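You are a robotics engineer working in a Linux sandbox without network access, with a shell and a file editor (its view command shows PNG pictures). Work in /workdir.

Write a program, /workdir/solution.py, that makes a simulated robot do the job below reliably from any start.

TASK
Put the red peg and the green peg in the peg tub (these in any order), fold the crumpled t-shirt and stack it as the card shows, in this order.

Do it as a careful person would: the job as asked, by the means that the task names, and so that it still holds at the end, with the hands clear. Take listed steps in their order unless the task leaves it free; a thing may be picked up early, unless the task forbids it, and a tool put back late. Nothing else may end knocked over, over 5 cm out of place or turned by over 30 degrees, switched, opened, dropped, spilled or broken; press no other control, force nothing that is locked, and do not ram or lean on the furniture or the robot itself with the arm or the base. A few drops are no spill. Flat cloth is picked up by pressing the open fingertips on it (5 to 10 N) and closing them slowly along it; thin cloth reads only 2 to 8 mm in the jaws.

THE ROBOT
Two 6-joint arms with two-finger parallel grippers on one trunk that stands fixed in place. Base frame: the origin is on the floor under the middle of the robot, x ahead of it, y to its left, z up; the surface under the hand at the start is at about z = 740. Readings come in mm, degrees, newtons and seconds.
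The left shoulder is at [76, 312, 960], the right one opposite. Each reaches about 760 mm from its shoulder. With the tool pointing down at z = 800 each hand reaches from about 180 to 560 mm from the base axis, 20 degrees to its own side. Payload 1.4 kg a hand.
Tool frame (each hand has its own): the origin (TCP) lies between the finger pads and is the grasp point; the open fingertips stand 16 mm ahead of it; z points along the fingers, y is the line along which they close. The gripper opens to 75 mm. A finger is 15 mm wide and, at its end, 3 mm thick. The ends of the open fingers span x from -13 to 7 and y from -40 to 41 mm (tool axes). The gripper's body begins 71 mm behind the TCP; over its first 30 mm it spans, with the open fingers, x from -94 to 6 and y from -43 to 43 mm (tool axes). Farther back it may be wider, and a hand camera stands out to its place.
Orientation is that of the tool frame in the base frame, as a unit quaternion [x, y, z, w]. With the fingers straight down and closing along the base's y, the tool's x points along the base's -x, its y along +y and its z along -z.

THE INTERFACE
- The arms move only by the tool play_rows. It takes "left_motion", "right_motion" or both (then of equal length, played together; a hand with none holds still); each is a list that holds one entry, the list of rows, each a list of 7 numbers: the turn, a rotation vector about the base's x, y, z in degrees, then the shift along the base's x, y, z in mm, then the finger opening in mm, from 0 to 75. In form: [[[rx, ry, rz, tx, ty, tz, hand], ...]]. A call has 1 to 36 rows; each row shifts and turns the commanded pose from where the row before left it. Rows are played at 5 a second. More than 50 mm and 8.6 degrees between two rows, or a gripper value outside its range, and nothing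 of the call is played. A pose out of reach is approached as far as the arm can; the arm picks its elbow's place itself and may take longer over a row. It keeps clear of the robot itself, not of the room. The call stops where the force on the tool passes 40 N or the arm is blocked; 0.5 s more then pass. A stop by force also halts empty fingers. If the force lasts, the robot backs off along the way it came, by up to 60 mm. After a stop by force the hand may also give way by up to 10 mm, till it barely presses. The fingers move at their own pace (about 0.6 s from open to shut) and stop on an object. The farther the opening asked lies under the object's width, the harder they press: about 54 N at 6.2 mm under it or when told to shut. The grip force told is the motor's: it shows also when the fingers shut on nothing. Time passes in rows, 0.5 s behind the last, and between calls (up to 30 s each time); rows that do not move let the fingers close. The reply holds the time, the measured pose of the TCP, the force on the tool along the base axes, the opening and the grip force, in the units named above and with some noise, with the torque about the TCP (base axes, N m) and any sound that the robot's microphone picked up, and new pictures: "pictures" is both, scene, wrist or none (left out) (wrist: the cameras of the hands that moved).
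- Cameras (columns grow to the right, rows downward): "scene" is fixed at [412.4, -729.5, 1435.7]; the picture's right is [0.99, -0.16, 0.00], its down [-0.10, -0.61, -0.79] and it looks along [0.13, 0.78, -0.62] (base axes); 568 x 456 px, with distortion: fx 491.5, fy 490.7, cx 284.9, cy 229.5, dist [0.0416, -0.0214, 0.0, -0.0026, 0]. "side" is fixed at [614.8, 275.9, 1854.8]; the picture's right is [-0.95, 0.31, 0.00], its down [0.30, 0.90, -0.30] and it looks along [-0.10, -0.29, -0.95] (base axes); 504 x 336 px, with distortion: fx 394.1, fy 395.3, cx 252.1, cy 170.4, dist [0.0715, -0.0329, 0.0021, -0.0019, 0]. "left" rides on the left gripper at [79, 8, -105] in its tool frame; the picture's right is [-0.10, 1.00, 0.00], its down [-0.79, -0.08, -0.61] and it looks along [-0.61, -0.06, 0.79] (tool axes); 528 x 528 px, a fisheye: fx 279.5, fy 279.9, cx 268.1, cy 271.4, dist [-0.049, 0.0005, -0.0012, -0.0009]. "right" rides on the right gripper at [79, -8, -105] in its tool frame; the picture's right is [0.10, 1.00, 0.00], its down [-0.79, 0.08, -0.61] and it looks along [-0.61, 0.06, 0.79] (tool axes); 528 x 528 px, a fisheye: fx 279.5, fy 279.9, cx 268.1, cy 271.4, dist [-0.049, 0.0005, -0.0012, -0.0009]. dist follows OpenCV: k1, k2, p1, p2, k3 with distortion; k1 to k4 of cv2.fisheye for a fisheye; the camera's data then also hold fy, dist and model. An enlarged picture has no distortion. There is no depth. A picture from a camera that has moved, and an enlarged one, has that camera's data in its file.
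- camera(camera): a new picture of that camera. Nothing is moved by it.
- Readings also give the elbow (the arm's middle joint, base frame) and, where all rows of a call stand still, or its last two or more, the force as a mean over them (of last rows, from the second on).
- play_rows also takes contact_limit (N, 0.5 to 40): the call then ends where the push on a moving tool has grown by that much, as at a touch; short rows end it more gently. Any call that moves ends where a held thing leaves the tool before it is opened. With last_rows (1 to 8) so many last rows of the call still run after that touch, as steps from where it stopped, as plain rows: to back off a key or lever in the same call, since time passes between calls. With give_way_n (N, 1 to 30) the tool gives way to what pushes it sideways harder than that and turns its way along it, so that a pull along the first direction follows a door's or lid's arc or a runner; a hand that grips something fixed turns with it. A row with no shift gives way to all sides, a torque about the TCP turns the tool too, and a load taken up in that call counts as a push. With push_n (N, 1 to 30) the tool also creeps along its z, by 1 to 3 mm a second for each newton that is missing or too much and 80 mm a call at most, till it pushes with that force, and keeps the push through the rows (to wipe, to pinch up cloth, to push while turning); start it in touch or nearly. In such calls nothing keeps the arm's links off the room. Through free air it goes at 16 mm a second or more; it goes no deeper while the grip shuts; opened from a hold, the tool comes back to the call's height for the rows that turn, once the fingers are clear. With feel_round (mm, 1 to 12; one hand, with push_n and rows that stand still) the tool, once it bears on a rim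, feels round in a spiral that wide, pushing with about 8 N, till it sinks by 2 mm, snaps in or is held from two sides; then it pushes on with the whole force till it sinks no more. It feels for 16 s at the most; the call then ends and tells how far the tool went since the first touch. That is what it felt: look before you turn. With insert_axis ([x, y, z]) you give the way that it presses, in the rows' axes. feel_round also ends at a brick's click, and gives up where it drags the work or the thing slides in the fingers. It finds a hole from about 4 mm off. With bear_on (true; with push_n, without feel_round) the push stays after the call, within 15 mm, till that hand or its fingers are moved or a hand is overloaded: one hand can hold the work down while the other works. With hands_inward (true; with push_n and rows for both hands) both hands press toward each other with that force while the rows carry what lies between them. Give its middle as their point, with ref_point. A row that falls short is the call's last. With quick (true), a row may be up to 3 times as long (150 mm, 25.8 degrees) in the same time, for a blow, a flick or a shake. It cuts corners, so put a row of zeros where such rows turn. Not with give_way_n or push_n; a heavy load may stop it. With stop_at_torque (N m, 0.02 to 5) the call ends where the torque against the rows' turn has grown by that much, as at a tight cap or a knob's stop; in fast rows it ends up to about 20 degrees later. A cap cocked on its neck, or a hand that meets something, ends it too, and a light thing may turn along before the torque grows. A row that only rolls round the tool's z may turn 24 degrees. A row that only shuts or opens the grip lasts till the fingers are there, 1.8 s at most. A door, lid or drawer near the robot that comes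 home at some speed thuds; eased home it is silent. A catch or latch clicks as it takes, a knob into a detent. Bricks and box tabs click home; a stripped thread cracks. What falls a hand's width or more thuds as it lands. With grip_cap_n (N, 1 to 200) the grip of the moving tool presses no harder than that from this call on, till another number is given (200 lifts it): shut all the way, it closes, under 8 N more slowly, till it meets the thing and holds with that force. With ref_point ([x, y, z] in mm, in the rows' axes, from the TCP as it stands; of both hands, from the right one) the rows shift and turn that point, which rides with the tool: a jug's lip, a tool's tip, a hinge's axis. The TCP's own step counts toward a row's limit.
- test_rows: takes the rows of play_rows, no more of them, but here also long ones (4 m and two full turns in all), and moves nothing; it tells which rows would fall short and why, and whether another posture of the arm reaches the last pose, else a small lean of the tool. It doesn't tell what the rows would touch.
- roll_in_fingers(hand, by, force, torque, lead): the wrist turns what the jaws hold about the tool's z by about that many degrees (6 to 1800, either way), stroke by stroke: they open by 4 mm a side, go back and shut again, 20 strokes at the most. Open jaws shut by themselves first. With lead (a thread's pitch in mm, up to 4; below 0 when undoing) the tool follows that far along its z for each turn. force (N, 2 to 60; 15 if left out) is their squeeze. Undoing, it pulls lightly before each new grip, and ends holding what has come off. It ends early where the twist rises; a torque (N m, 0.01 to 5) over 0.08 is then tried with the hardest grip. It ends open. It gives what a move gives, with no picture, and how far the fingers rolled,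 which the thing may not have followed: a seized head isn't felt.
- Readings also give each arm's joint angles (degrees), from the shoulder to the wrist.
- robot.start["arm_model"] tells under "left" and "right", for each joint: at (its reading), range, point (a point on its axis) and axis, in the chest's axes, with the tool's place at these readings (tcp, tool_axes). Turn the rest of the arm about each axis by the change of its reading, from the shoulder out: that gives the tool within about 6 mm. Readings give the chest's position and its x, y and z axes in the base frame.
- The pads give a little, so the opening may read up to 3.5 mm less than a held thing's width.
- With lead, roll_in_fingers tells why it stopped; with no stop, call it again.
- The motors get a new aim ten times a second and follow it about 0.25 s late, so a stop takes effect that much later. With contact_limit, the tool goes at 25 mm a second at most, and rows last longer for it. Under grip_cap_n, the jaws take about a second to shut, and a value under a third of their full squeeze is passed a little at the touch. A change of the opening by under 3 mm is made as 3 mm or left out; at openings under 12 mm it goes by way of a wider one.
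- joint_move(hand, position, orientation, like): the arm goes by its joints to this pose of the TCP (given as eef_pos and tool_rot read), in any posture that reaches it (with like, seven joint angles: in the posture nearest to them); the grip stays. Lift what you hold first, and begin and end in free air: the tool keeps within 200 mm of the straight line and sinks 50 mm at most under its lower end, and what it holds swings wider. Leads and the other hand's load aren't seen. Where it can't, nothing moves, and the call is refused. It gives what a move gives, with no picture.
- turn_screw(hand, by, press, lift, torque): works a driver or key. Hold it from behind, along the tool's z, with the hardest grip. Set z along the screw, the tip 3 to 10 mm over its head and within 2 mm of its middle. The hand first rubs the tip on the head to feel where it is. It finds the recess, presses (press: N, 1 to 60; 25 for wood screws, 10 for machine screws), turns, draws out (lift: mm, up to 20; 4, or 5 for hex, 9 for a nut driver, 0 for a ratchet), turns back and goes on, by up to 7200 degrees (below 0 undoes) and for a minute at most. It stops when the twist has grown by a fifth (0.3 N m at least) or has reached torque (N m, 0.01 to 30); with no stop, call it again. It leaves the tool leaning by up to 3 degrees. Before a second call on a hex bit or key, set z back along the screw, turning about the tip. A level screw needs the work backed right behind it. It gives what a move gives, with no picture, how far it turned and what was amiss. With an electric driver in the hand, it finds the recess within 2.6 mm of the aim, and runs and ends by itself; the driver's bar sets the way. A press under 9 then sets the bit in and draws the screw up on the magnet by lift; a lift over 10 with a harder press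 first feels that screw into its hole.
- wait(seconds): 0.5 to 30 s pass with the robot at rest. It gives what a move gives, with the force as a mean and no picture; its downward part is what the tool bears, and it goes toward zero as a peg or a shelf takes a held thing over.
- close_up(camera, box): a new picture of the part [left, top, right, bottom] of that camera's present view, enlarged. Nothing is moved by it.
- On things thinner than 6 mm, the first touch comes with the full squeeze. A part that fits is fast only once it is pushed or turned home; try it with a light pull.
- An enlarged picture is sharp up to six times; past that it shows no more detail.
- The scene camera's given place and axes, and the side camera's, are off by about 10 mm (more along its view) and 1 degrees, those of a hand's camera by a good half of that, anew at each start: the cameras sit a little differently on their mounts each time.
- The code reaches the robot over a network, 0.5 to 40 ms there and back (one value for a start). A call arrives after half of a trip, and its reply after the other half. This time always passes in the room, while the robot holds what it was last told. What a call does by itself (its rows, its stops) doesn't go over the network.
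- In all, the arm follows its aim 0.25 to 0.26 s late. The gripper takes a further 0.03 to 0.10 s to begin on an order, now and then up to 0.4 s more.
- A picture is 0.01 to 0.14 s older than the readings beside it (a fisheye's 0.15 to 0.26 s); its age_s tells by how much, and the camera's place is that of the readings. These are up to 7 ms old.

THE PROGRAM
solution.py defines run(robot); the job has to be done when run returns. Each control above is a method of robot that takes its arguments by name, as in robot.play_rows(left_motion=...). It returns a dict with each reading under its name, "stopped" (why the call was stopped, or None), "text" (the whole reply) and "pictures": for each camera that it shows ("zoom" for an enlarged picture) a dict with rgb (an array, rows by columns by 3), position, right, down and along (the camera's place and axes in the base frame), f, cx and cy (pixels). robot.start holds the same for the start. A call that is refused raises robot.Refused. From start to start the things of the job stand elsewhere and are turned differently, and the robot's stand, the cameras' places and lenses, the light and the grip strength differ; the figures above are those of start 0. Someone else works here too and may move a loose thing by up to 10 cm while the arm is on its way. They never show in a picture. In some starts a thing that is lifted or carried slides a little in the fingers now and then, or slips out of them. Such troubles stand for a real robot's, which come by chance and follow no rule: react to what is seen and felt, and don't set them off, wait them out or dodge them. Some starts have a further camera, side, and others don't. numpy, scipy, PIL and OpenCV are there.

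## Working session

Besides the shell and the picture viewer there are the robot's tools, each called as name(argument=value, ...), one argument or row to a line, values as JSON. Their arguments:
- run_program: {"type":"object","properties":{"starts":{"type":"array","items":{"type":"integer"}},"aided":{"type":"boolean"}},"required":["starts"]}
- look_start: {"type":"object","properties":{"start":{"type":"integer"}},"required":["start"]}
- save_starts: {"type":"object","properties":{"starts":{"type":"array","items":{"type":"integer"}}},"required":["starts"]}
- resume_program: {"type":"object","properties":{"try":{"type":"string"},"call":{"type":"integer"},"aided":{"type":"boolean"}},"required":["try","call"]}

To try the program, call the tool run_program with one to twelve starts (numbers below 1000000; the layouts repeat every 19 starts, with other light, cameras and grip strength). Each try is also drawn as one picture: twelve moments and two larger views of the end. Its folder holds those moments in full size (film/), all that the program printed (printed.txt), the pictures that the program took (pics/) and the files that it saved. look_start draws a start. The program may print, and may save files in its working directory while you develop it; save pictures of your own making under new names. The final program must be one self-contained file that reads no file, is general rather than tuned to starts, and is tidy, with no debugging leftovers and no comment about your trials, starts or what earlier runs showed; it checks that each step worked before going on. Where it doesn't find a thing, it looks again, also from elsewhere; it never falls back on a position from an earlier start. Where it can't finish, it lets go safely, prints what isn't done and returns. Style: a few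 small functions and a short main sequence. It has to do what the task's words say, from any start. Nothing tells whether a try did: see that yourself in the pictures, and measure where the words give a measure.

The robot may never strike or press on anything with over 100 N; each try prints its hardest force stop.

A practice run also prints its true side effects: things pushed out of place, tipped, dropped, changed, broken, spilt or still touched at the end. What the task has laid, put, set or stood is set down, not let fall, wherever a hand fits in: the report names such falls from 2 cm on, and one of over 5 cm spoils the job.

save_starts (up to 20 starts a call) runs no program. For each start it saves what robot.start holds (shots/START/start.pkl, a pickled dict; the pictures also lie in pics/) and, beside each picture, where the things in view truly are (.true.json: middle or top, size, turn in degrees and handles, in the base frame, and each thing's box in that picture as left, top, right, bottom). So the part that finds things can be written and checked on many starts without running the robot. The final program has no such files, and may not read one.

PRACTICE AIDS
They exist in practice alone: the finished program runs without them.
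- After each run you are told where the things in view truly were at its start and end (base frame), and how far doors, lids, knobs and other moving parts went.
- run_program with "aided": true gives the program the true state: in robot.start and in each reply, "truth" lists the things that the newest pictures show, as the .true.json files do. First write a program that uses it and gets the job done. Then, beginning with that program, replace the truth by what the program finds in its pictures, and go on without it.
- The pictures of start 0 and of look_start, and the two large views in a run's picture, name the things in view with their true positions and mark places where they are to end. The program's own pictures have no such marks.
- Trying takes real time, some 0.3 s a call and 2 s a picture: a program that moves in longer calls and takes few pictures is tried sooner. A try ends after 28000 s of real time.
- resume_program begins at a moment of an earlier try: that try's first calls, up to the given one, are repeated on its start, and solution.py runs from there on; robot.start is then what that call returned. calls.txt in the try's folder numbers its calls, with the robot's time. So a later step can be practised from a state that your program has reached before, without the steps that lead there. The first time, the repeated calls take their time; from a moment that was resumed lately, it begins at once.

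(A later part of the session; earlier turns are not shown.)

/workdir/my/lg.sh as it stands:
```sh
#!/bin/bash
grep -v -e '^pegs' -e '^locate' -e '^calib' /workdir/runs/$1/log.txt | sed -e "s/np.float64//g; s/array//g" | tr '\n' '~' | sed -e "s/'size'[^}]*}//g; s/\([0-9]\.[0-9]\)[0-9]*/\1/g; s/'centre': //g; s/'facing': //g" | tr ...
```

View /workdir/my/a.png

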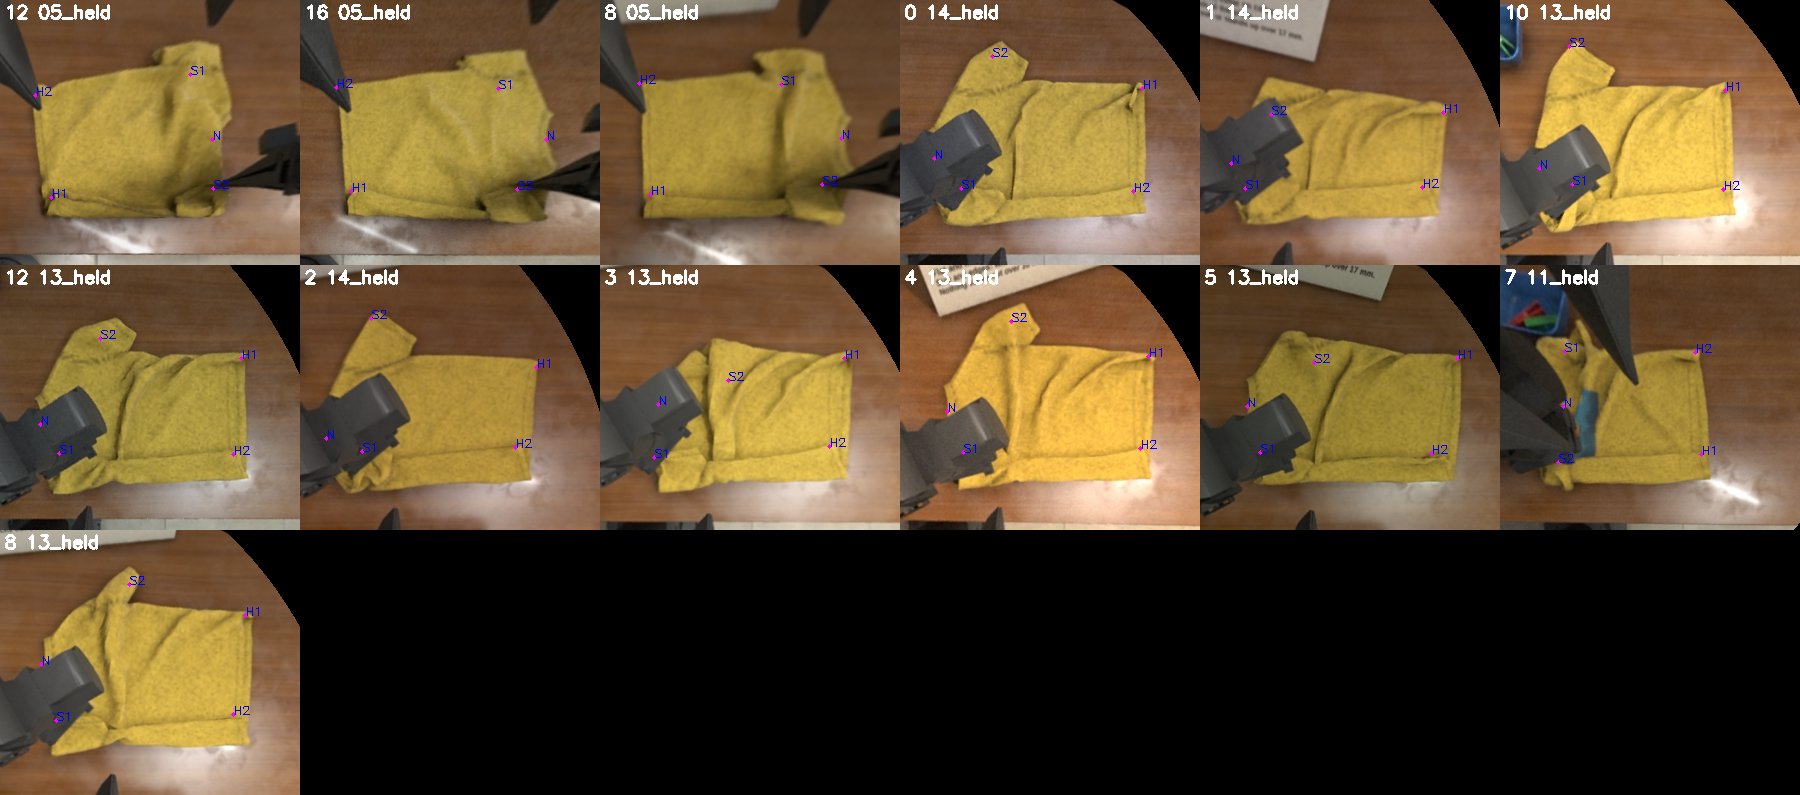

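```bash
cd /workdir; H=3 G="(170,-760),(680,0)" python3 my/show.py 3.0 7 'runs/035_start2/k0[4-8]*' 'runs/035_start7/k0[68]*' 'runs/035_start5/k0[3-9]*' 'runs/035_start5/k1*look*' 'runs/035_start10/k0[2-9]*' 'runs/035_start13/k0[3-9]*' 'runs/035_start13/k1*look*' 'runs/035_start18/k0[3-9]*' 'runs/035_start14/k0[6-9]*' 'runs/035_start14/k1*look*'; grep -h -E '^fit|^can|^##' runs/035_start5/log.txt | tail -22 | cut -c1-200
```

```text
## 6 look t=182.6 open 0.42 top 774.0 [[297, -345, 750], [386, -228, 742], [312, -174, 748], [354, -652, 742], [411, -402, 742]]
fit diagonal -29 0.714 0.0
can every row is in reach
## 7 look t=203.7 open 0.67 top 772.0 [[504, -537, 742], [528, -251, 743], [273, -145, 746], [271, -628, 759], [358, -386, 746]]
fit yokeless 179 0.082 0.0
## 8 look t=224.1 open 0.41 top 793.0 [[382, -349, 754], [341, -102, 751], [347, -334, 741], [310, -570, 744], [247, -471, 756]]
fit diagonal -59 0.642 0.0
can every row is in reach
## 9 look t=244.6 open 0.67 top 769.0 [[440, -364, 754], [261, -152, 751], [535, -248, 745], [257, -645, 746], [467, -499, 743]]
fit diagonal -37 0.110 0.0
can every row is in reach
## 10 look t=261.6 open 0.66 top 768.0 [[444, -361, 755], [252, -150, 743], [535, -246, 742], [256, -637, 746], [470, -494, 743]]
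fit diagonal -38 0.102 0.0
can every row is in reach
## 11 look t=279.1 open 0.66 top 769.0 [[447, -357, 755], [248, -153, 742], [537, -244, 743], [259, -634, 746], [473, -489, 743]]
fit diagonal -37 0.102 0.0
can every row is in reach
## 12 held t=303.1 open 0.64 top 775.0 [[430, -98, 742], [332, -152, 756], [370, -483, 763], [606, -411, 741], [360, -474, 742]]
## 13 look t=311.2 open 0.63 top 775.0 [[430, -98, 742], [333, -152, 757], [395, -480, 750], [606, -411, 741], [360, -474, 742]]
fit sided -84 0.182 1480.0
## 14 end t=333.9 open 0.42 top 788.0 [[328, -114, 744], [241, -349, 753], [358, -547, 748], [346, -399, 741], [373, -527, 745]]
## 15 end t=338.3 open 0.42 top 788.0 [[328, -114, 744], [241, -349, 753], [358, -547, 748], [346, -399, 741], [373, -527, 745]]
```

View /workdir/my/a.png

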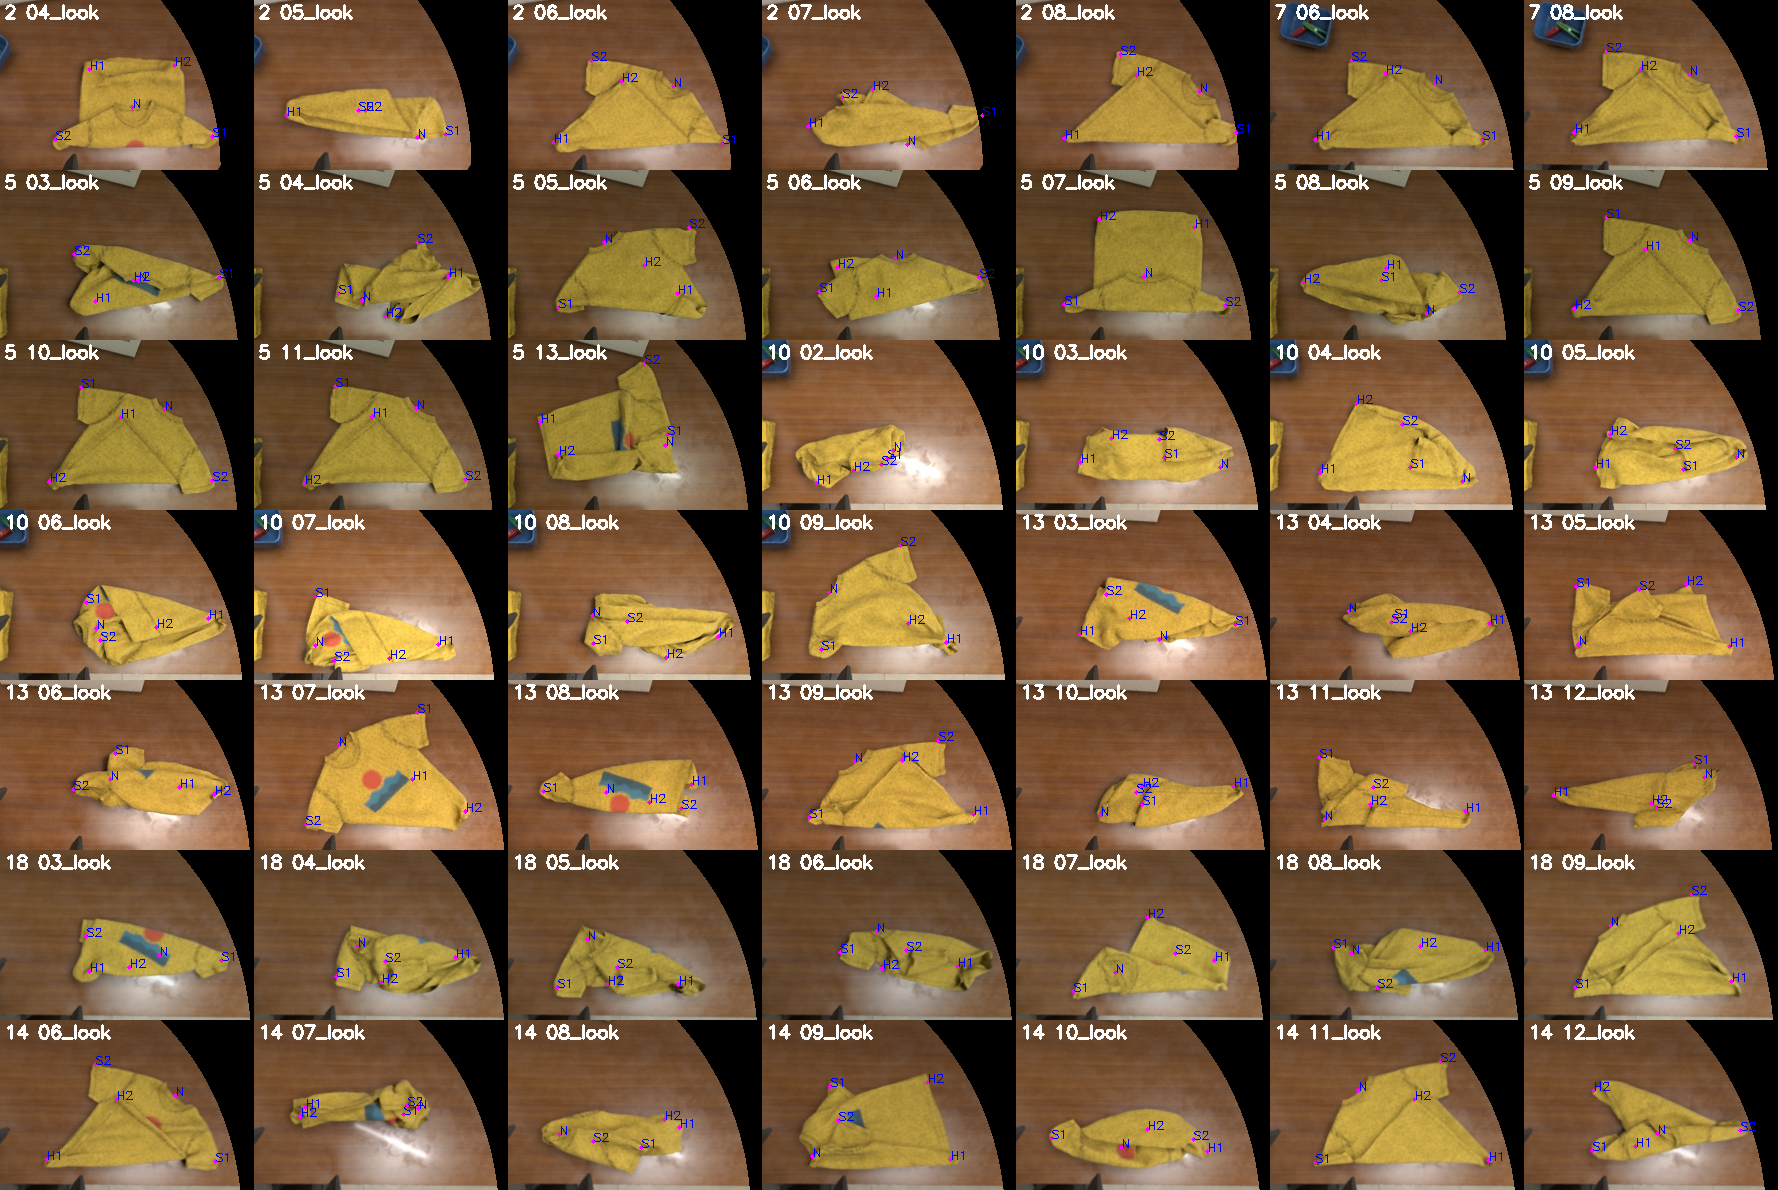

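```bash
cd /workdir; grep -h -A3 -E '^## (6|8) look' runs/035_start2/log.txt runs/035_start7/log.txt | grep -E '^fit|^can' | cut -c1-200; echo; my/lg.sh 035_start5 200 | sed -n '/^## 9 look/,/^## 10 look/p'; my/lg.sh 035_start14 200 | sed -n '/^## 6 look/,/^## 7 look/p'
```

```text
fit diagonal -36 0.216 0.0
fit diagonal -43 0.231 0.0
fit diagonal -38 0.224 0.0
fit diagonal -36 0.180 0.0
can every row is in reach

## 9 look t=244.6 open 0.6 top 769.0 [[440, -364, 754], [261, -152, 751], [535, -248, 745], [257, -645, 746], [467, -499, 743]]
fit diagonal -37 0.1 0.0
can every row is in reach
pinch {'left': ([ 257.2, -147. ,  740. ,  -26.2,    0. ,    0. ,   30. ]), 'right': ([ 528.5, -248.3,  740. ,  -43.7,    0. ,    0. ,   30. ])}
  [247.0|1642] l [ 257 -147  872] e[ 0 -1  2  0  0  0] F[-5 10 -2] w29.6 f0 r [ 529 -247  871] e[0 2 1 0 0 0] F[5 1 1] w29.6 f0
  [249.0|1653] l [ 257 -148  750] e[ 0  0  8 -1  0  0] F[ 3 -6  2] w29.6 f0 r [ 528 -248  746] e[0 1 4 0 0 0] F[0 0 1] w29.6 f0
  [250.7|1674] l [ 257 -150  749] e[ 0 -3 10 -1  0  0] F[-2  4  2] w0.0 f44 r [ 528 -249  745] e[0 0 9 0 0 0] F[0 0 3] w2.0 f58
  [252.6|1700] l [ 258 -147  841] e[ 1  1 -9 -2 -1  0] F[ 5 -7  0] w40.2 f0 left hand out of reach, approached as far as the arm can: row 7 (row 7: the arm would meet the other arm; short by 12.0 mm a
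pinch {'left': ([ 256.5, -153.9,  740. ,    3.4,   -5. ,    0. ,   44. ])}
  [253.8|1713] l [ 257 -146  839] e[  0   8 -31   0  -8 -29] F[1 1 1] w42.9 f0 left hand out of reach, approached as far as the arm can: row 1 (row 1: the arm would meet the other arm; short by 16.0 m
  [255.2|1726] l [ 256 -144  837] e[   0    0 -112    7    3    0] F[-4 10 -1] w40.2 f0 left hand out of reach, approached as far as the arm can: row 4 (row 4: the arm would meet the other arm; short 
pinch {'left': ([ 255.7, -160.9,  740. ,    3. ,   -5. ,    0. ,   58. ])}
  [255.9|1733] l [ 257 -145  839] e[  1  16 -31   2  -8 -29] F[-1  2  0] w49.1 f0 left hand out of reach, approached as far as the arm can: row 1 (row 1: the arm would meet the other arm; short by 18.
  [257.2|1745] l [ 257 -144  840] e[   1   -2 -109    8    3    0] F[0 1 0] w40.2 f0 left hand out of reach, approached as far as the arm can: row 4 (row 4: the arm would meet the other arm; short by 
  [258.5|1760] l [ 257 -146  845] e[   2   -4 -105    7    3    0] F[1 0 0] w40.2 f0 r [ 531 -246  746] e[  3   2 -99   0   0   0] F[ 1 -1  0] w39.8 f0 stops so far: 1 stopped in row 4 (left hand): th
  [260.6|1769] l [236 297 958] e[ 1  2 -2  0  0  0] F[ 1 -1 -1] w74.9 f0 r [ 304 -216 1094] e[ 4 -1  4  1 -1 -1] F[-1 -1 -1] w74.9 f0 stops so far: 1
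## 10 look t=261.6 open 0.6 top 768.0 [[444, -361, 755], [252, -150, 743], [535, -246, 742], [256, -637, 746], [470, -494, 743]]
## 6 look t=180.9 open 0.6 top 765.0 [[259, -140, 751], [438, -350, 753], [254, -646, 746], [545, -288, 749], [450, -528, 742]]
fit diagonal -39 0.0 0.0
can every row is in reach
pinch {'left': ([ 245.9, -138.7,  740. ,   23. ,   -5. ,    0. ,   30. ]), 'right': ([ 538.2, -283.9,  740. ,  -48.1,    0. ,    0. ,   30. ])}
  [183.4|1082] l [ 246 -138  872] e[0 0 2 0 0 0] F[-5  8 -2] w30.4 f0 r [ 539 -283  874] e[1 0 4 0 0 0] F[-13   0  -2] w29.7 f0
  [185.1|1088] l [ 246 -140  747] e[ 0 -1  5  0  0  0] F[0 0 4] w30.4 f0 r [ 539 -283  745] e[1 0 3 0 0 0] F[-11   0   1] w29.7 f0
  [186.9|1107] l [ 248 -146  747] e[ 2 -7 10 -2 -1  0] F[-2  2  3] w1.1 f56 r [ 539 -283  742] e[1 0 7 0 0 0] F[3 0 2] w1.4 f56
  [187.8|1118] l [ 242 -139  803] e[-4 -1 -4  0  0  0] F[ 0  1 -4] w1.1 f56 r [ 535 -283  800] e[-2  1 -5  0  1  0] F[-11   1  -1] w1.4 f56
  [191.5|1149] l [ 418 -153 1144] e[-3 -3 -6  1  1  0] F[ 0  2 -3] w0.5 f56 r [ 419 -455 1238] e[ 0  1 -7  0  1  0] F[-3  2 -8] w1.4 f56
  [194.9|1185] l [ 418 -151  805] e[-2 -1  5  0  0  0] F[ 4 -6  0] w0.5 f56 r [ 421 -458  798] e[ 0 -3 -2  0 -1  0] F[0 1 2] w1.4 f56
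  [196.6|1201] l [ 420 -150  907] e[ 0 -1 -3  0  0  0] F[ 7 -8  1] w39.6 f0 r [ 419 -454  905] e[-1  1 -5  0  0  0] F[-4  1 -2] w40.3 f0
  [199.4|1208] l [238 295 959] e[ 3  0 -1  0  0  0] F[ 4 -1  1] w74.7 f0 r [ 300 -216 1091] e[ 1 -1  2  0  0  0] F[-1 -2 -3] w75.1 f0
## 7 look t=200.4 open 0.2 top 809.0 [[415, -154, 798], [388, -139, 742], [394, -449, 741], [422, -461, 802], [412, -494, 766]]
```

```bash
cd /workdir; my/lg.sh 035_start0 200 | sed -n '/^## 10 strip/,/^## 11 end/p'; my/lg.sh 035_start15 200 | sed -n '/^## 10 strip/,/^Trace/p'; cat my/mock.py my/coll.py; cat /tmp/e.py
```

```text
## 10 strip t=250.2 open 0.4 top 783.0 [[281, -125, 750], [292, -143, 753], [371, -465, 753], [353, -483, 748], [388, -482, 742]]
strip [[-67, -61, -61, -67, -70, -69, -92, -110, -115, 22], [53, 64, 71, 79, 81, 85, 95, 104, 110, 108]]
  [252.7|1728] l [226  15 888] e[ 2 69 18  3 -1 21] F[0 1 0] w40.0 f0 r [ 354 -133  921] e[ -7 -14  31  -1   4  35] F[3 0 1] w39.9 f0 left hand out of reach, approached as far as the arm can: row 8 (r
pinch {'left': ([ 232.8, -154.8,  740. , -115. ,   12. ,    0. ,   36. ]), 'right': ([ 323.2, -118.8,  740. ,  -68. ,   -6. ,    0. ,   36. ])}
  [253.3|1729] l [226  15 888] e[ -9 169  68   3  -1  21] F[ 0 -1 -1] w36.0 f0 r [ 354 -133  920] e[ 33 -15 100  -1   5  35] F[-1  0 -1] w35.8 f0 left hand out of reach, approached as far as the arm c
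  [254.8|1731] l [225  15 945] e[ 0  1 -3  0  0  0] F[-2  3 -2] w40.0 f0 r [ 355 -134  979] e[ 1 -1 -1  0  0  0] F[2 2 0] w39.9 f0 stops so far: 1
pinch {'left': ([ 238.9, -158.2,  740. , -115. ,   12. ,    0. ,   50. ]), 'right': ([ 319.8, -124.9,  740. ,  -68. ,   -6. ,    0. ,   50. ])}
  [255.5|1732] l [226  15 945] e[-15 173 125   3  -1  21] F[1 1 0] w43.0 f0 r [ 355 -133  979] e[ 35  -9 159   0   0  35] F[0 0 0] w42.8 f0 left hand out of reach, approached as far as the arm can: ro
  [257.1|1733] l [ 226   16 1005] e[0 1 0 0 0 0] F[-3  4 -4] w40.0 f0 r [ 356 -132 1038] e[ 2  1 -1  0  0  0] F[-4 -1 -4] w39.9 f0 stops so far: 2
pinch {'left': ([ 245. , -161.5,  740. , -115. ,   12. ,    0. ,   64. ]), 'right': ([ 316.5, -131. ,  740. ,  -68. ,   -6. ,    0. ,   64. ])}
  [258.3|1735] l [ 226   13 1003] e[-20 175 183   3  -1  21] F[0 0 0] w48.0 f0 r [ 343 -133  967] e[ 27  -2 147   0   0  23] F[2 0 1] w47.9 f0 left hand out of reach, approached as far as the arm can:
  [259.9|1736] l [ 227   10 1059] e[ 1 -2 -4  1  0  0] F[-2  6 -6] w40.0 f0 r [ 341 -130 1024] e[-2  3 -4 -1  0  0] F[-1  0 -2] w39.9 f0 stops so far: 2
  [261.6|1738] l [ 227    9 1117] e[ 1 -4 -6  0  1  0] F[ 2 -3  2] w40.0 f0 r [ 341 -130 1086] e[-1  3 -1  0  0  0] F[6 0 6] w39.9 f0 stops so far: 2
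  [262.9|1740] l [235 294 956] e[ 0 -1 -4  0  0  0] F[ 2 -2  2] w75.0 f0 r [ 283 -450  957] e[ 2  0 -3  0  0  0] F[-1  2  0] w75.0 f0 stops so far: 2
  [264.7|1742] r [ 282 -451  957] e[ 1 -1 -3  0  0  0] F[0 0 0] w75.0 f0 l [ 337  108 1101] e[ 2 -2 -9  1  0  0] F[-1  2 -3] w75.0 f0 stops so far: 2
## 11 end t=265.7 open 0.4 top 783.0 [[281, -125, 750], [292, -143, 753], [371, -465, 753], [353, -483, 748], [388, -482, 742]]
## 10 strip t=253.9 open 0.4 top 781.0 [[333, -139, 746], [327, -136, 760], [359, -478, 766], [437, -440, 749], [412, -514, 742]]
strip [[-58, -62, -65, -70, -73, -75, -78, -88, -96, -96], [80, 87, 89, 90, 90, 89, 86, 93, 97, 92]]
  [256.2|1560] l [247   5 883] e[-3 51 13  2  0 17] F[-3  4 -1] w40.5 f0 r [ 388 -123  913] e[ -9 -11  23   0   3  24] F[7 3 0] w40.2 f0 left hand out of reach, approached as far as the arm can: row 8
pinch {'left': ([ 258.7, -146.9,  740. , -115. ,   12. ,    0. ,   36. ]), 'right': ([ 359.1, -112.7,  740. ,  -68. ,   -6. ,    0. ,   36. ])}
  [257.1|1561] l [ 261 -148  811] e[ 2 -1 -9  0  0  0] F[-4  9 -2] w35.5 f0 r [ 359 -115  820] e[ 0 -2  0  0  0 -1] F[ 6  3 -1] w36.2 f0
  [258.4|1571] l [ 262 -152  754] e[ 3 -5 12 -1  0  0] F[ 0 -2  6] w35.5 f0 r [ 362 -112  747] e[3 0 5 1 0 0] F[3 1 3] w36.2 f0
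  [260.1|1604] l [ 266 -156  755] e[ 7 -8 10 -2 -1  0] F[ 0 -1  4] w3.2 f51 r [ 360 -109  745] e[1 3 7 2 0 0] F[-1 -1  4] w1.0 f52
half {'left': ([ 265.7, -155.8]), 'right': ([ 360., -109.])} 104 -130
  [266.7|1889] l [ 295 -263  769] e[3 1 4 0 0 0] F[-5 13  2] w3.2 f51 r [ 388 -238  765] e[-4  1  0  0  0  0] F[-2  1  1] w0.8 f51
  [268.2|1916] l [ 295 -263  816] e[ 2  1 -4  1  0  0] F[  5 -13   0] w34.2 f0 r [ 390 -240  817] e[-3 -1 -3  0  0  0] F[ 3  0 -1] w34.0 f0
  [270.1|1923] l [236 296 955] e[ 1  1 -5  0  0 -1] F[ 2 -1  1] w75.0 f0
  [272.4|1925] l [235 297 956] e[ 0  1 -4  0  0  0] F[0 0 0] w75.0 f0 r [ 303 -215 1091] e[ 3  0  2  0  0 -1] F[-2  1  0] w75.0 f0
## 11 packet t=273.4 open 0.2 top 780.0 [[354, -268, 750], [371, -265, 742], [252, -223, 750], [332, -185, 747], [306, -259, 741]]
packet ((292.7, -187.0), (216.7, 224.7), 15.8)
  [275.1|1931] l [182 -18 868] e[ 1  3 -2  0  0 -1] F[1 0 1] w52.0 f0 r [385 -74 888] e[ 0  0 -2 -1  0  0] F[ 0  0 -1] w52.0 f0
pinch {'left': ([ 190.7, -120.7,  740. ,   48. ,    8. ,   -6. ,   52. ]), 'right': ([345.3, -74.7, 740. , 110. ,  24. ,   0. ,  52. ])}
  [275.8|1932] l [182 -18 867] e[-10 106  48 -10  -3   3] F[1 1 0] w52.0 f0 r [365 -75 851] e[21 -1 30 -1  1  0] F[6 2 0] w52.0 f0 left hand out of reach, approached as far as the arm can: row 1 (row 
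  [277.4|1934] l [182 -20 927] e[ 0 -2 -1  1  0  0] F[ 0  4 -4] w40.0 f0 r [363 -76 912] e[-2 -1  1  0  0  0] F[ 1 -1 -3] w40.0 f0
pinch {'left': ([ 195.7, -125.7,  740. ,   48. ,    8. ,   -6. ,   66. ]), 'right': ([340.3, -79.7, 740. , 110. ,  24. ,   0. ,  66. ])}
  [278.3|1935] l [190 -58 907] e[ -6  71  87 -12  -4   2] F[-2  3  0] w66.5 f0 r [358 -77 881] e[18  2 61 -1  0  0] F[-1 -2 -1] w66.5 f0 left hand out of reach, approached as far as the arm can: row 2
  [279.9|1938] l [189 -52 956] e[ -1   6 -11   3   1   0] F[ 1 -2 -2] w40.5 f0 r [353 -77 943] e[-4  1  1  0  0  0] F[-5 -3 -3] w40.5 f0 stops so far: 1
pinch {'left': ([ 200.6, -130.6,  740. ,   48. ,    8. ,   -6. ,   80. ]), 'right': ([335.4, -84.6, 740. , 110. ,  24. ,   0. ,  80. ])}
Traceback (most recent call last):
"""python3 my/mock.py 'expr' view-globs... : dry run of solution.py pieces with saved views"""
import sys,glob,pickle,os
os.makedirs('/tmp/mock_start16',exist_ok=True); os.chdir('/tmp/mock_start16'); os.system('rm -f *')
C={}; exec(open("/workdir/my/coll.py").read(),C)
exec(open('/workdir/solution.py').read())
def view_of(d):
    v=View.__new__(View); vars(v).update(d); return v
files=[f for p in sys.argv[2:] for f in sorted(glob.glob('/workdir/'+p))]
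class Mock:
    def __init__(s):
        s.start=pickle.load(open('/workdir/shots/16/start.pkl','rb')); s.r=dict(s.start); s.t=0
    def play_rows(s,left_motion=None,right_motion=None,**k):
        r=s.r=dict(s.r,stopped=None,text=''); n=len((left_motion or right_motion)[0]); worst=99; where=None
        assert not(left_motion and right_motion) or len(left_motion[0])==len(right_motion[0])
        for i in range(n):
            P={}
            for h,m in (('left',left_motion),('right',right_motion)):
                if m:
                    row=np.array(m[0][i]); lim=3 if k.get('quick') else 1
                    assert length(row[:3])<=8.6*lim and length(row[3:6])<=50*lim and 0<=row[6]<=75,(h,row)
                    r[h+'_eef_pos']=np.array(r[h+'_eef_pos'])+row[3:6]; r[h+'_tool_rot']=(Rot.from_rotvec(row[:3],degrees=True)*Rot.from_quat(r[h+'_tool_rot'])).as_quat(); r[h+'_grip_width']=max(row[6],WIDTH)
                R=Rot.from_quat(r[h+'_tool_rot']).as_matrix(); tip=r[h+'_eef_pos']+R@TIP
                if m and slack(h,tip,R)<0: r['text']+=' SLACK %s %d %s %.0f'%(h,i,np.int32(tip),slack(h,tip,R))
                y,t,l=Rot.from_matrix(R@tool(0)).as_euler('ZYX',degrees=True); P[h]=np.r_[tip,y,-t,l,0]
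            g=C['gap'](P['left'],P['right']); where=(i,np.int32(P['left']),np.int32(P['right'])) if g<worst else where; worst=min(worst,g)
        if worst<32: r['text']+=' GAP %.0f %s %s %s'%(worst,*where)
        s.t+=n/5+.5; r['time_s']=s.t; return r
    def test_rows(s,**k):
        kept,t=dict(s.r),s.t; r=s.play_rows(**k,quick=True); s.r,s.t=kept,t
        return {'text':'fall short' if 'GAP -' in r['text'] else 'ok'}
    def wait(s,seconds): s.t+=seconds; return s.r
    def camera(s,camera): return {}
WIDTH=3
class Done(Exception): pass
def look(self,hand):
    if not files: raise Done
    d=pickle.load(open(files.pop(0),'rb')); return view_of(d['view'])
Rig.look=look; keep=lambda *a,**k:None
robot=Mock(); rig=Rig(robot); rig.dash(PARK)
blocks=[Block((335,381),3,PILE),Block((601,369),-85,TUB)]
try: exec(sys.argv[1])
except Done: pass
exec(open('/workdir/my/c6.py').read().split("if __name__")[0])
_d=np.load('/workdir/my/caps2.npz'); X=_d['x'].reshape(-1,7).copy(); F=_d['F']
X[0]=(0,18,0,-25,25,-80,8); X[1]=(0,-18,0,-25,-25,-80,8)
X=np.r_[X,[[-80,-28,-102,-80,28,-102,15],[-9,-28,-102,-9,28,-102,15],[79,0,-130,79,0,-135,18]]]; F=np.r_[F,0,0,0]
def caps_of(hand,p):
    M=frames(hand,p)[F]
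    return [np.einsum('cij,cj->ci',M,np.c_[q,np.ones(len(q))]) for q in (X[:,:3],X[:,3:6])]
def cgap(a,b): return (segd(a[0][:,None],a[1][:,None],b[0][None],b[1][None])-X[:,6][:,None]-X[:,6][None]).min()
def gap(L,R): return cgap(caps_of('left',L),caps_of('right',R))
def P(xy,h,yaw,tilt=0,lean=0): return np.array([xy[0],xy[1],TABLE+h,yaw,tilt,lean,0.])
def sl(hand,p): return slack(hand,p[:3],tool(*p[3:6]))
found=flatten(rig,blocks)
blocks=[Block((336,64),0,PILE),Block((606,-23),0,TUB)]
lay_and_fold_near_side(rig,*found,blocks); strip=fold_far_side(rig,blocks); fold_in_half(rig,*strip,blocks)
f=files[0]
for c,fa in (((280,123),3),((283,70),-8),((289,263),9),((336,64),0),((335,381),3)):
    files[:]=[f]; pile=Block(c,fa,PILE); stack(rig,pile,blocks); rig.dash(PARK); rig.dash({'right': pose((pile.centre[0] + 20, min(pile.centre[1] - 230, 0)), 300, 95, 0, 0, OPEN)}); rig.dash(PARK)
```

```bash
cd /workdir; for s in 18 10 13; do echo "=== $s"; my/lg.sh 035_start$s 260 | sed -n '/^## 1 look/,$p' | grep -E '^##|^can|^pinch|^stretch|short|stopped|w0\.[0-7] f[3-6]' | sed -e 's/e\[[^]]*\]//g; s/F\[[^]]*\]//g; s/  */ /g; s/hand out of reach, approached as far as the arm can//' | awk '/^stretch/{s=s" "$2"/"$3; next} {if(s){print "  stretch" s; s=""} print}' | grep -v 'every row is in reach' | cut -c1-170 | head -52; done
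```

```text
=== 18
## 1 look t=93.4 open 0.1 top 821.0 [[401, -200, 741], [311, -127, 742], [309, -134, 742], [455, -149, 741], [438, -77, 745]]
pinch {'right': ([ 433.6, -224.1, 740. , -8.5, 0. , 0. , 60. ])}
## 2 look t=114.0 open 0.3 top 799.0 [[346, -185, 781], [304, -266, 742], [284, -459, 747], [451, -334, 746], [325, -384, 774]]
pinch {'right': ([ 275.4, -452.5, 740. , -15.3, 0. , 0. , 60. ])}
## 3 look t=136.0 open 0.3 top 786.0 [[313, -268, 741], [324, -388, 742], [346, -665, 743], [419, -260, 741], [362, -479, 742]]
can left hand would fall short: row 10, 11, 12, 13, 14, 15 (row 10: the arm would meet the robot's body; short by 10.0 mm and 7.0 degrees; no clear posture reaches the la
pinch {'right': ([ 308.7, -227.7, 740. , 16.2, 0. , 0. , 60. ])}
## 4 look t=157.8 open 0.3 top 785.0 [[355, -605, 769], [279, -384, 742], [297, -247, 741], [344, -394, 772], [389, -312, 754]]
pinch {'left': ([ 285.3, -249.9, 740. , -117.7, 35. , 0. , 46. ]), 'right': ([ 339.9, -667.7, 740. , 17.3, 0. , 0. , 46. ])}
  stretch 401/8 426/9
## 5 look t=177.4 open 0.4 top 784.0 [[275, -512, 779], [275, -299, 741], [264, -149, 748], [326, -329, 769], [409, -238, 747]]
pinch {'right': ([ 272.7, -578.1, 740. , -2.6, 0. , 0. , 60. ])}
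## 6 look t=198.6 open 0.3 top 781.0 [[328, -588, 752], [323, -362, 745], [369, -237, 743], [375, -433, 776], [433, -343, 751]]
pinch {'left': ([ 357.9, -244.4, 740. , -21.3, 40. , 0. , 46. ]), 'right': ([ 363.2, -680.9, 740. , 28.5, 0. , 0. , 46. ])}
  stretch 417/2 442/5 467/7 492/13
## 7 look t=219.2 open 0.4 top 776.0 [[347, -597, 742], [475, -395, 743], [254, -174, 748], [366, -479, 741], [310, -299, 748]]
pinch {'right': ([ 359.8, -629.7, 740. , 32.3, 0. , 0. , 60. ])}
## 8 look t=240.4 open 0.4 top 787.0 [[376, -646, 744], [387, -453, 742], [385, -192, 750], [265, -324, 741], [366, -246, 742]]
pinch {'left': ([ 379.7, -202. , 740. , -57.5, 25. , 0. , 46. ]), 'right': ([ 358.9, -661.4, 740. , 9.6, 0. , 0. , 46. ])}
  stretch 440/5 465/8 490/9
## 9 look t=260.3 open 0.6 top 773.0 [[284, -624, 752], [428, -464, 748], [265, -156, 753], [544, -502, 741], [450, -259, 747]]
pinch {'right': ([ 528.3, -518.8, 740. , 55. , 0. , 0. , 60. ])}
## 10 look t=282.1 open 0.4 top 780.0 [[355, -364, 748], [339, -261, 742], [386, -181, 747], [360, -654, 743], [465, -423, 743]]
pinch {'left': ([ 374.1, -184.9, 740. , -17.1, 25. , 0. , 46. ]), 'right': ([ 341.2, -660.1, 740. , -32. , 0. , 0. , 46. ])}
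  stretch 456/4 481/7
## 11 look t=302.1 open 0.6 top 769.0 [[543, -536, 742], [524, -239, 742], [276, -151, 748], [276, -629, 751], [366, -391, 748]]
pinch {'right': ([ 522.2, -251.1, 740. , -34. , 0. , 0. , 60. ])}
## 12 look t=323.4 open 0.4 top 781.0 [[396, -335, 742], [335, -100, 742], [292, -396, 741], [251, -564, 741], [379, -487, 742]]
pinch {'left': ([ 333.5, -106.5, 740. , 13.9, 0. , 0. , 46. ]), 'right': ([ 248.3, -560.6, 740. , -34.2, 0. , 0. , 46. ])}
  stretch 442/1 467/4 492/6
## 13 end t=345.9 open 0.6 top 766.0 [[444, -359, 766], [257, -145, 744], [526, -260, 748], [246, -641, 744], [463, -510, 744]]
## 14 end t=350.3 open 0.6 top 766.0 [[444, -359, 766], [257, -145, 744], [526, -260, 748], [246, -641, 744], [463, -510, 744]]
=== 10
## 1 look t=76.4 open 0.1 top 821.0 [[475, -301, 741], [420, -199, 742], [415, -206, 742], [544, -275, 741], [556, -202, 745]]
pinch {'right': ([ 536.6, -346.5, 740. , 14.4, 0. , 0. , 60. ])}
 [81.9|214] r [ 536 -349 744] w0.0 f39
pinch {'right': ([ 534.6, -339.8, 740. , 15.2, 0. , 0. , 74. ])}
## 2 look t=102.0 open 0.2 top 811.0 [[246, -165, 748], [285, -275, 742], [322, -377, 741], [304, -360, 782], [345, -394, 794]]
pinch {'right': ([ 356.3, -418.8, 740. , -21.8, 0. , 0. , 60. ])}
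## 3 look t=123.3 open 0.3 top 787.0 [[311, -194, 742], [383, -286, 741], [324, -446, 773], [380, -430, 741], [295, -613, 751]]
pinch {'left': ([ 287. , -197. , 740. , 44.5, -5. , 0. , 46. ]), 'right': ([ 336.2, -639.7, 740. , -20.9, 0. , 0. , 46. ])}
  stretch 425/5 450/10
## 4 look t=144.4 open 0.5 top 778.0 [[281, -151, 751], [486, -261, 755], [294, -421, 768], [425, -399, 741], [254, -579, 742]]
pinch {'right': ([ 259.1, -614.4, 740. , -17.7, 0. , 0. , 60. ])}
## 5 look t=165.9 open 0.4 top 792.0 [[295, -215, 744], [395, -259, 749], [289, -480, 772], [351, -454, 741], [324, -639, 742]]
can left hand would fall short: row 9 (row 9: the arm would meet the robot's body; short by 21.0 mm and 1.0 degrees; another posture of the arm reaches the last pose)
pinch {'right': ([ 248.1, -236.8, 740. , 38.6, 0. , 0. , 60. ])}
## 6 look t=188.0 open 0.4 top 782.0 [[352, -627, 746], [326, -470, 746], [401, -260, 741], [286, -303, 762], [323, -291, 745]]
pinch {'left': ([ 343.6, -234.8, 740. , -32.1, 30. , 0. , 46. ]), 'right': ([ 333.4, -667.1, 740. , -13.3, 0. , 0. , 46. ])}
  stretch 412/4 437/11
## 7 look t=208.4 open 0.4 top 785.0 [[274, -555, 747], [231, -407, 751], [418, -184, 742], [227, -242, 780], [271, -185, 743]]
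pinch {'right': ([ 268.8, -588.4, 740. , -144.1, 0. , 0. , 60. ])}
## 8 look t=234.4 open 0.4 top 786.0 [[297, -631, 743], [234, -477, 747], [277, -258, 741], [344, -359, 743], [362, -253, 764]]
pinch {'left': ([ 286.3, -240.3, 740. , -127.3, 40. , 0. , 46. ]), 'right': ([ 342.5, -669.1, 740. , 7.4, 0. , 0. , 46. ])}
  stretch 412/10
## 9 look t=253.9 open 0.5 top 774.0 [[279, -553, 742], [338, -441, 741], [259, -180, 746], [571, -415, 747], [430, -202, 743]]
pinch {'right': ([ 561.5, -426.2, 740. , 65.9, 0. , 0. , 60. ])}
## 10 look t=276.2 open 0.3 top 796.0 [[373, -380, 752], [351, -356, 741], [338, -202, 741], [358, -656, 747], [374, -414, 746]]
pinch {'left': ([ 333.8, -206.8, 740. , -21.6, 25. , 0. , 46. ]), 'right': ([ 343.9, -654.4, 740. , -31.3, 0. , 0. , 46. ])}
  stretch 428/1 453/5 478/12
## 11 look t=298.9 open 0.6 top 775.0 [[548, -515, 742], [523, -225, 742], [264, -168, 758], [266, -619, 767], [359, -393, 747]]
pinch {'right': ([ 524.6, -233.4, 740. , -31.8, 0. , 0. , 60. ])}
## 12 look t=320.1 open 0.4 top 786.0 [[392, -358, 742], [320, -117, 742], [312, -357, 747], [197, -554, 750], [353, -487, 742]]
pinch {'left': ([ 320.3, -117.4, 740. , 22. , 0. , 0. , 46. ]), 'right': ([ 198.4, -552.1, 740. , -41.2, 0. , 0. , 46. ])}
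  stretch 432/3 457/6 482/7
## 13 end t=344.4 open 0.5 top 770.0 [[457, -358, 757], [259, -155, 741], [479, -258, 748], [251, -636, 748], [436, -500, 743]]
## 14 end t=348.9 open 0.5 top 770.0 [[457, -358, 757], [259, -155, 741], [479, -258, 748], [251, -636, 748], [436, -500, 743]]
=== 13
## 1 look t=75.4 open 0.1 top 821.0 [[356, -245, 741], [347, -129, 742], [340, -133, 742], [430, -249, 741], [471, -187, 745]]
pinch {'right': ([ 380. , -298.7, 740. , -19.8, 0. , 0. , 60. ])}
## 2 look t=96.1 open 0.3 top 792.0 [[304, -197, 772], [278, -306, 747], [380, -446, 752], [296, -327, 752], [395, -355, 743]]
pinch {'right': ([ 380.3, -441.5, 740. , 26.2, 0. , 0. , 60. ])}
## 3 look t=118.2 open 0.4 top 780.0 [[305, -190, 742], [353, -341, 745], [335, -658, 752], [424, -272, 741], [290, -430, 742]]
can left hand would fall short: row 9 (row 9: the arm would meet the robot's body; short by 49.0 mm and 2.0 degrees; no clear posture reaches the last pose from here; it 
pinch {'right': ([ 308.2, -203.2, 740. , 21.3, 0. , 0. , 60. ])}
## 4 look t=140.2 open 0.3 top 790.0 [[338, -660, 754], [314, -422, 741], [355, -373, 741], [340, -365, 753], [374, -237, 763]]
pinch {'left': ([ 353.7, -232.9, 740. , -11.1, 40. , 0. , 46. ]), 'right': ([ 334.6, -665. , 740. , -3. , 0. , 0. , 46. ])}
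  stretch 413/5 438/8 463/11
## 5 look t=160.4 open 0.5 top 772.0 [[267, -618, 752], [455, -487, 742], [449, -158, 746], [439, -346, 741], [273, -165, 755]]
pinch {'right': ([ 411.8, -537.2, 740. , 36. , 0. , 0. , 60. ])}
## 6 look t=181.7 open 0.3 top 793.0 [[354, -538, 742], [335, -644, 742], [456, -347, 741], [349, -221, 755], [379, -333, 742]]
pinch {'left': ([ 350.3, -235.3, 740. , -111.5, 40. , 0. , 46. ]), 'right': ([ 355.1, -671.4, 740. , -21.5, 0. , 0. , 46. ])}
  stretch 416/4 441/8 466/11
## 7 look t=202.9 open 0.7 top 768.0 [[380, -476, 742], [283, -635, 742], [581, -491, 743], [243, -155, 756], [481, -253, 742]]
pinch {'right': ([ 567.1, -501.9, 740. , -131.7, -5. , 0. , 60. ])}
## 8 look t=227.1 open 0.4 top 775.0 [[365, -551, 742], [309, -426, 751], [342, -107, 759], [292, -521, 742], [339, -295, 742]]
pinch {'left': ([ 346.3, -106.8, 740. , 5.1, 0. , 0. , 46. ]), 'right': ([ 367. , -557.1, 740. , -39.9, 0. , 0. , 46. ])}
  stretch 431/2 456/5 481/8
## 9 look t=248.9 open 0.5 top 771.0 [[275, -636, 742], [437, -422, 745], [266, -143, 757], [495, -531, 741], [433, -279, 742]]
pinch {'right': ([ 271.4, -640. , 740. , -138.1, 0. , 0. , 60. ])}
## 10 look t=274.4 open 0.3 top 797.0 [[358, -652, 754], [357, -381, 793], [303, -380, 741], [341, -361, 772], [271, -254, 751]]
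pinch {'left': ([ 281.2, -254.9, 740. , -48.3, 30. , 0. , 46. ]), 'right': ([ 339.1, -667. , 740. , -2.8, 0. , 0. , 46. ])}
  stretch 396/5 421/9 446/14
## 11 look t=294.8 open 0.3 top 781.0 [[282, -586, 756], [304, -302, 774], [444, -150, 742], [354, -312, 754], [259, -165, 754]]
pinch {'right': ([ 265.2, -590.3, 740. , 5.3, 0. , 0. , 60. ])}
## 12 look t=314.9 open 0.3 top 787.0 [[332, -89, 760], [308, -384, 779], [428, -511, 753], [295, -397, 741], [386, -542, 781]]
pinch {'left': ([ 335.6, -100.8, 740. , -15.5, 0. , 0. , 46. ]), 'right': ([ 399. , -573. , 740. , 31.2, 0. , 0. , 46. ])}
 [320.4|2280] l [ 337 -107 745] w2.3 f60 r [ 396 -573 744] w0.0 f44
pinch {'right': ([ 395.3, -567.1, 740. , 31.5, 0. , 0. , 60. ])}
  stretch 450/5 475/9 500/14
## 13 end t=342.9 open 0.4 top 769.0 [[240, -148, 744], [230, -415, 750], [441, -629, 749], [425, -421, 746], [259, -603, 754]]
## 14 end t=347.5 open 0.4 top 769.0 [[240, -148, 744], [230, -415, 750], [441, -629, 749], [425, -421, 746], [259, -603, 754]]
```

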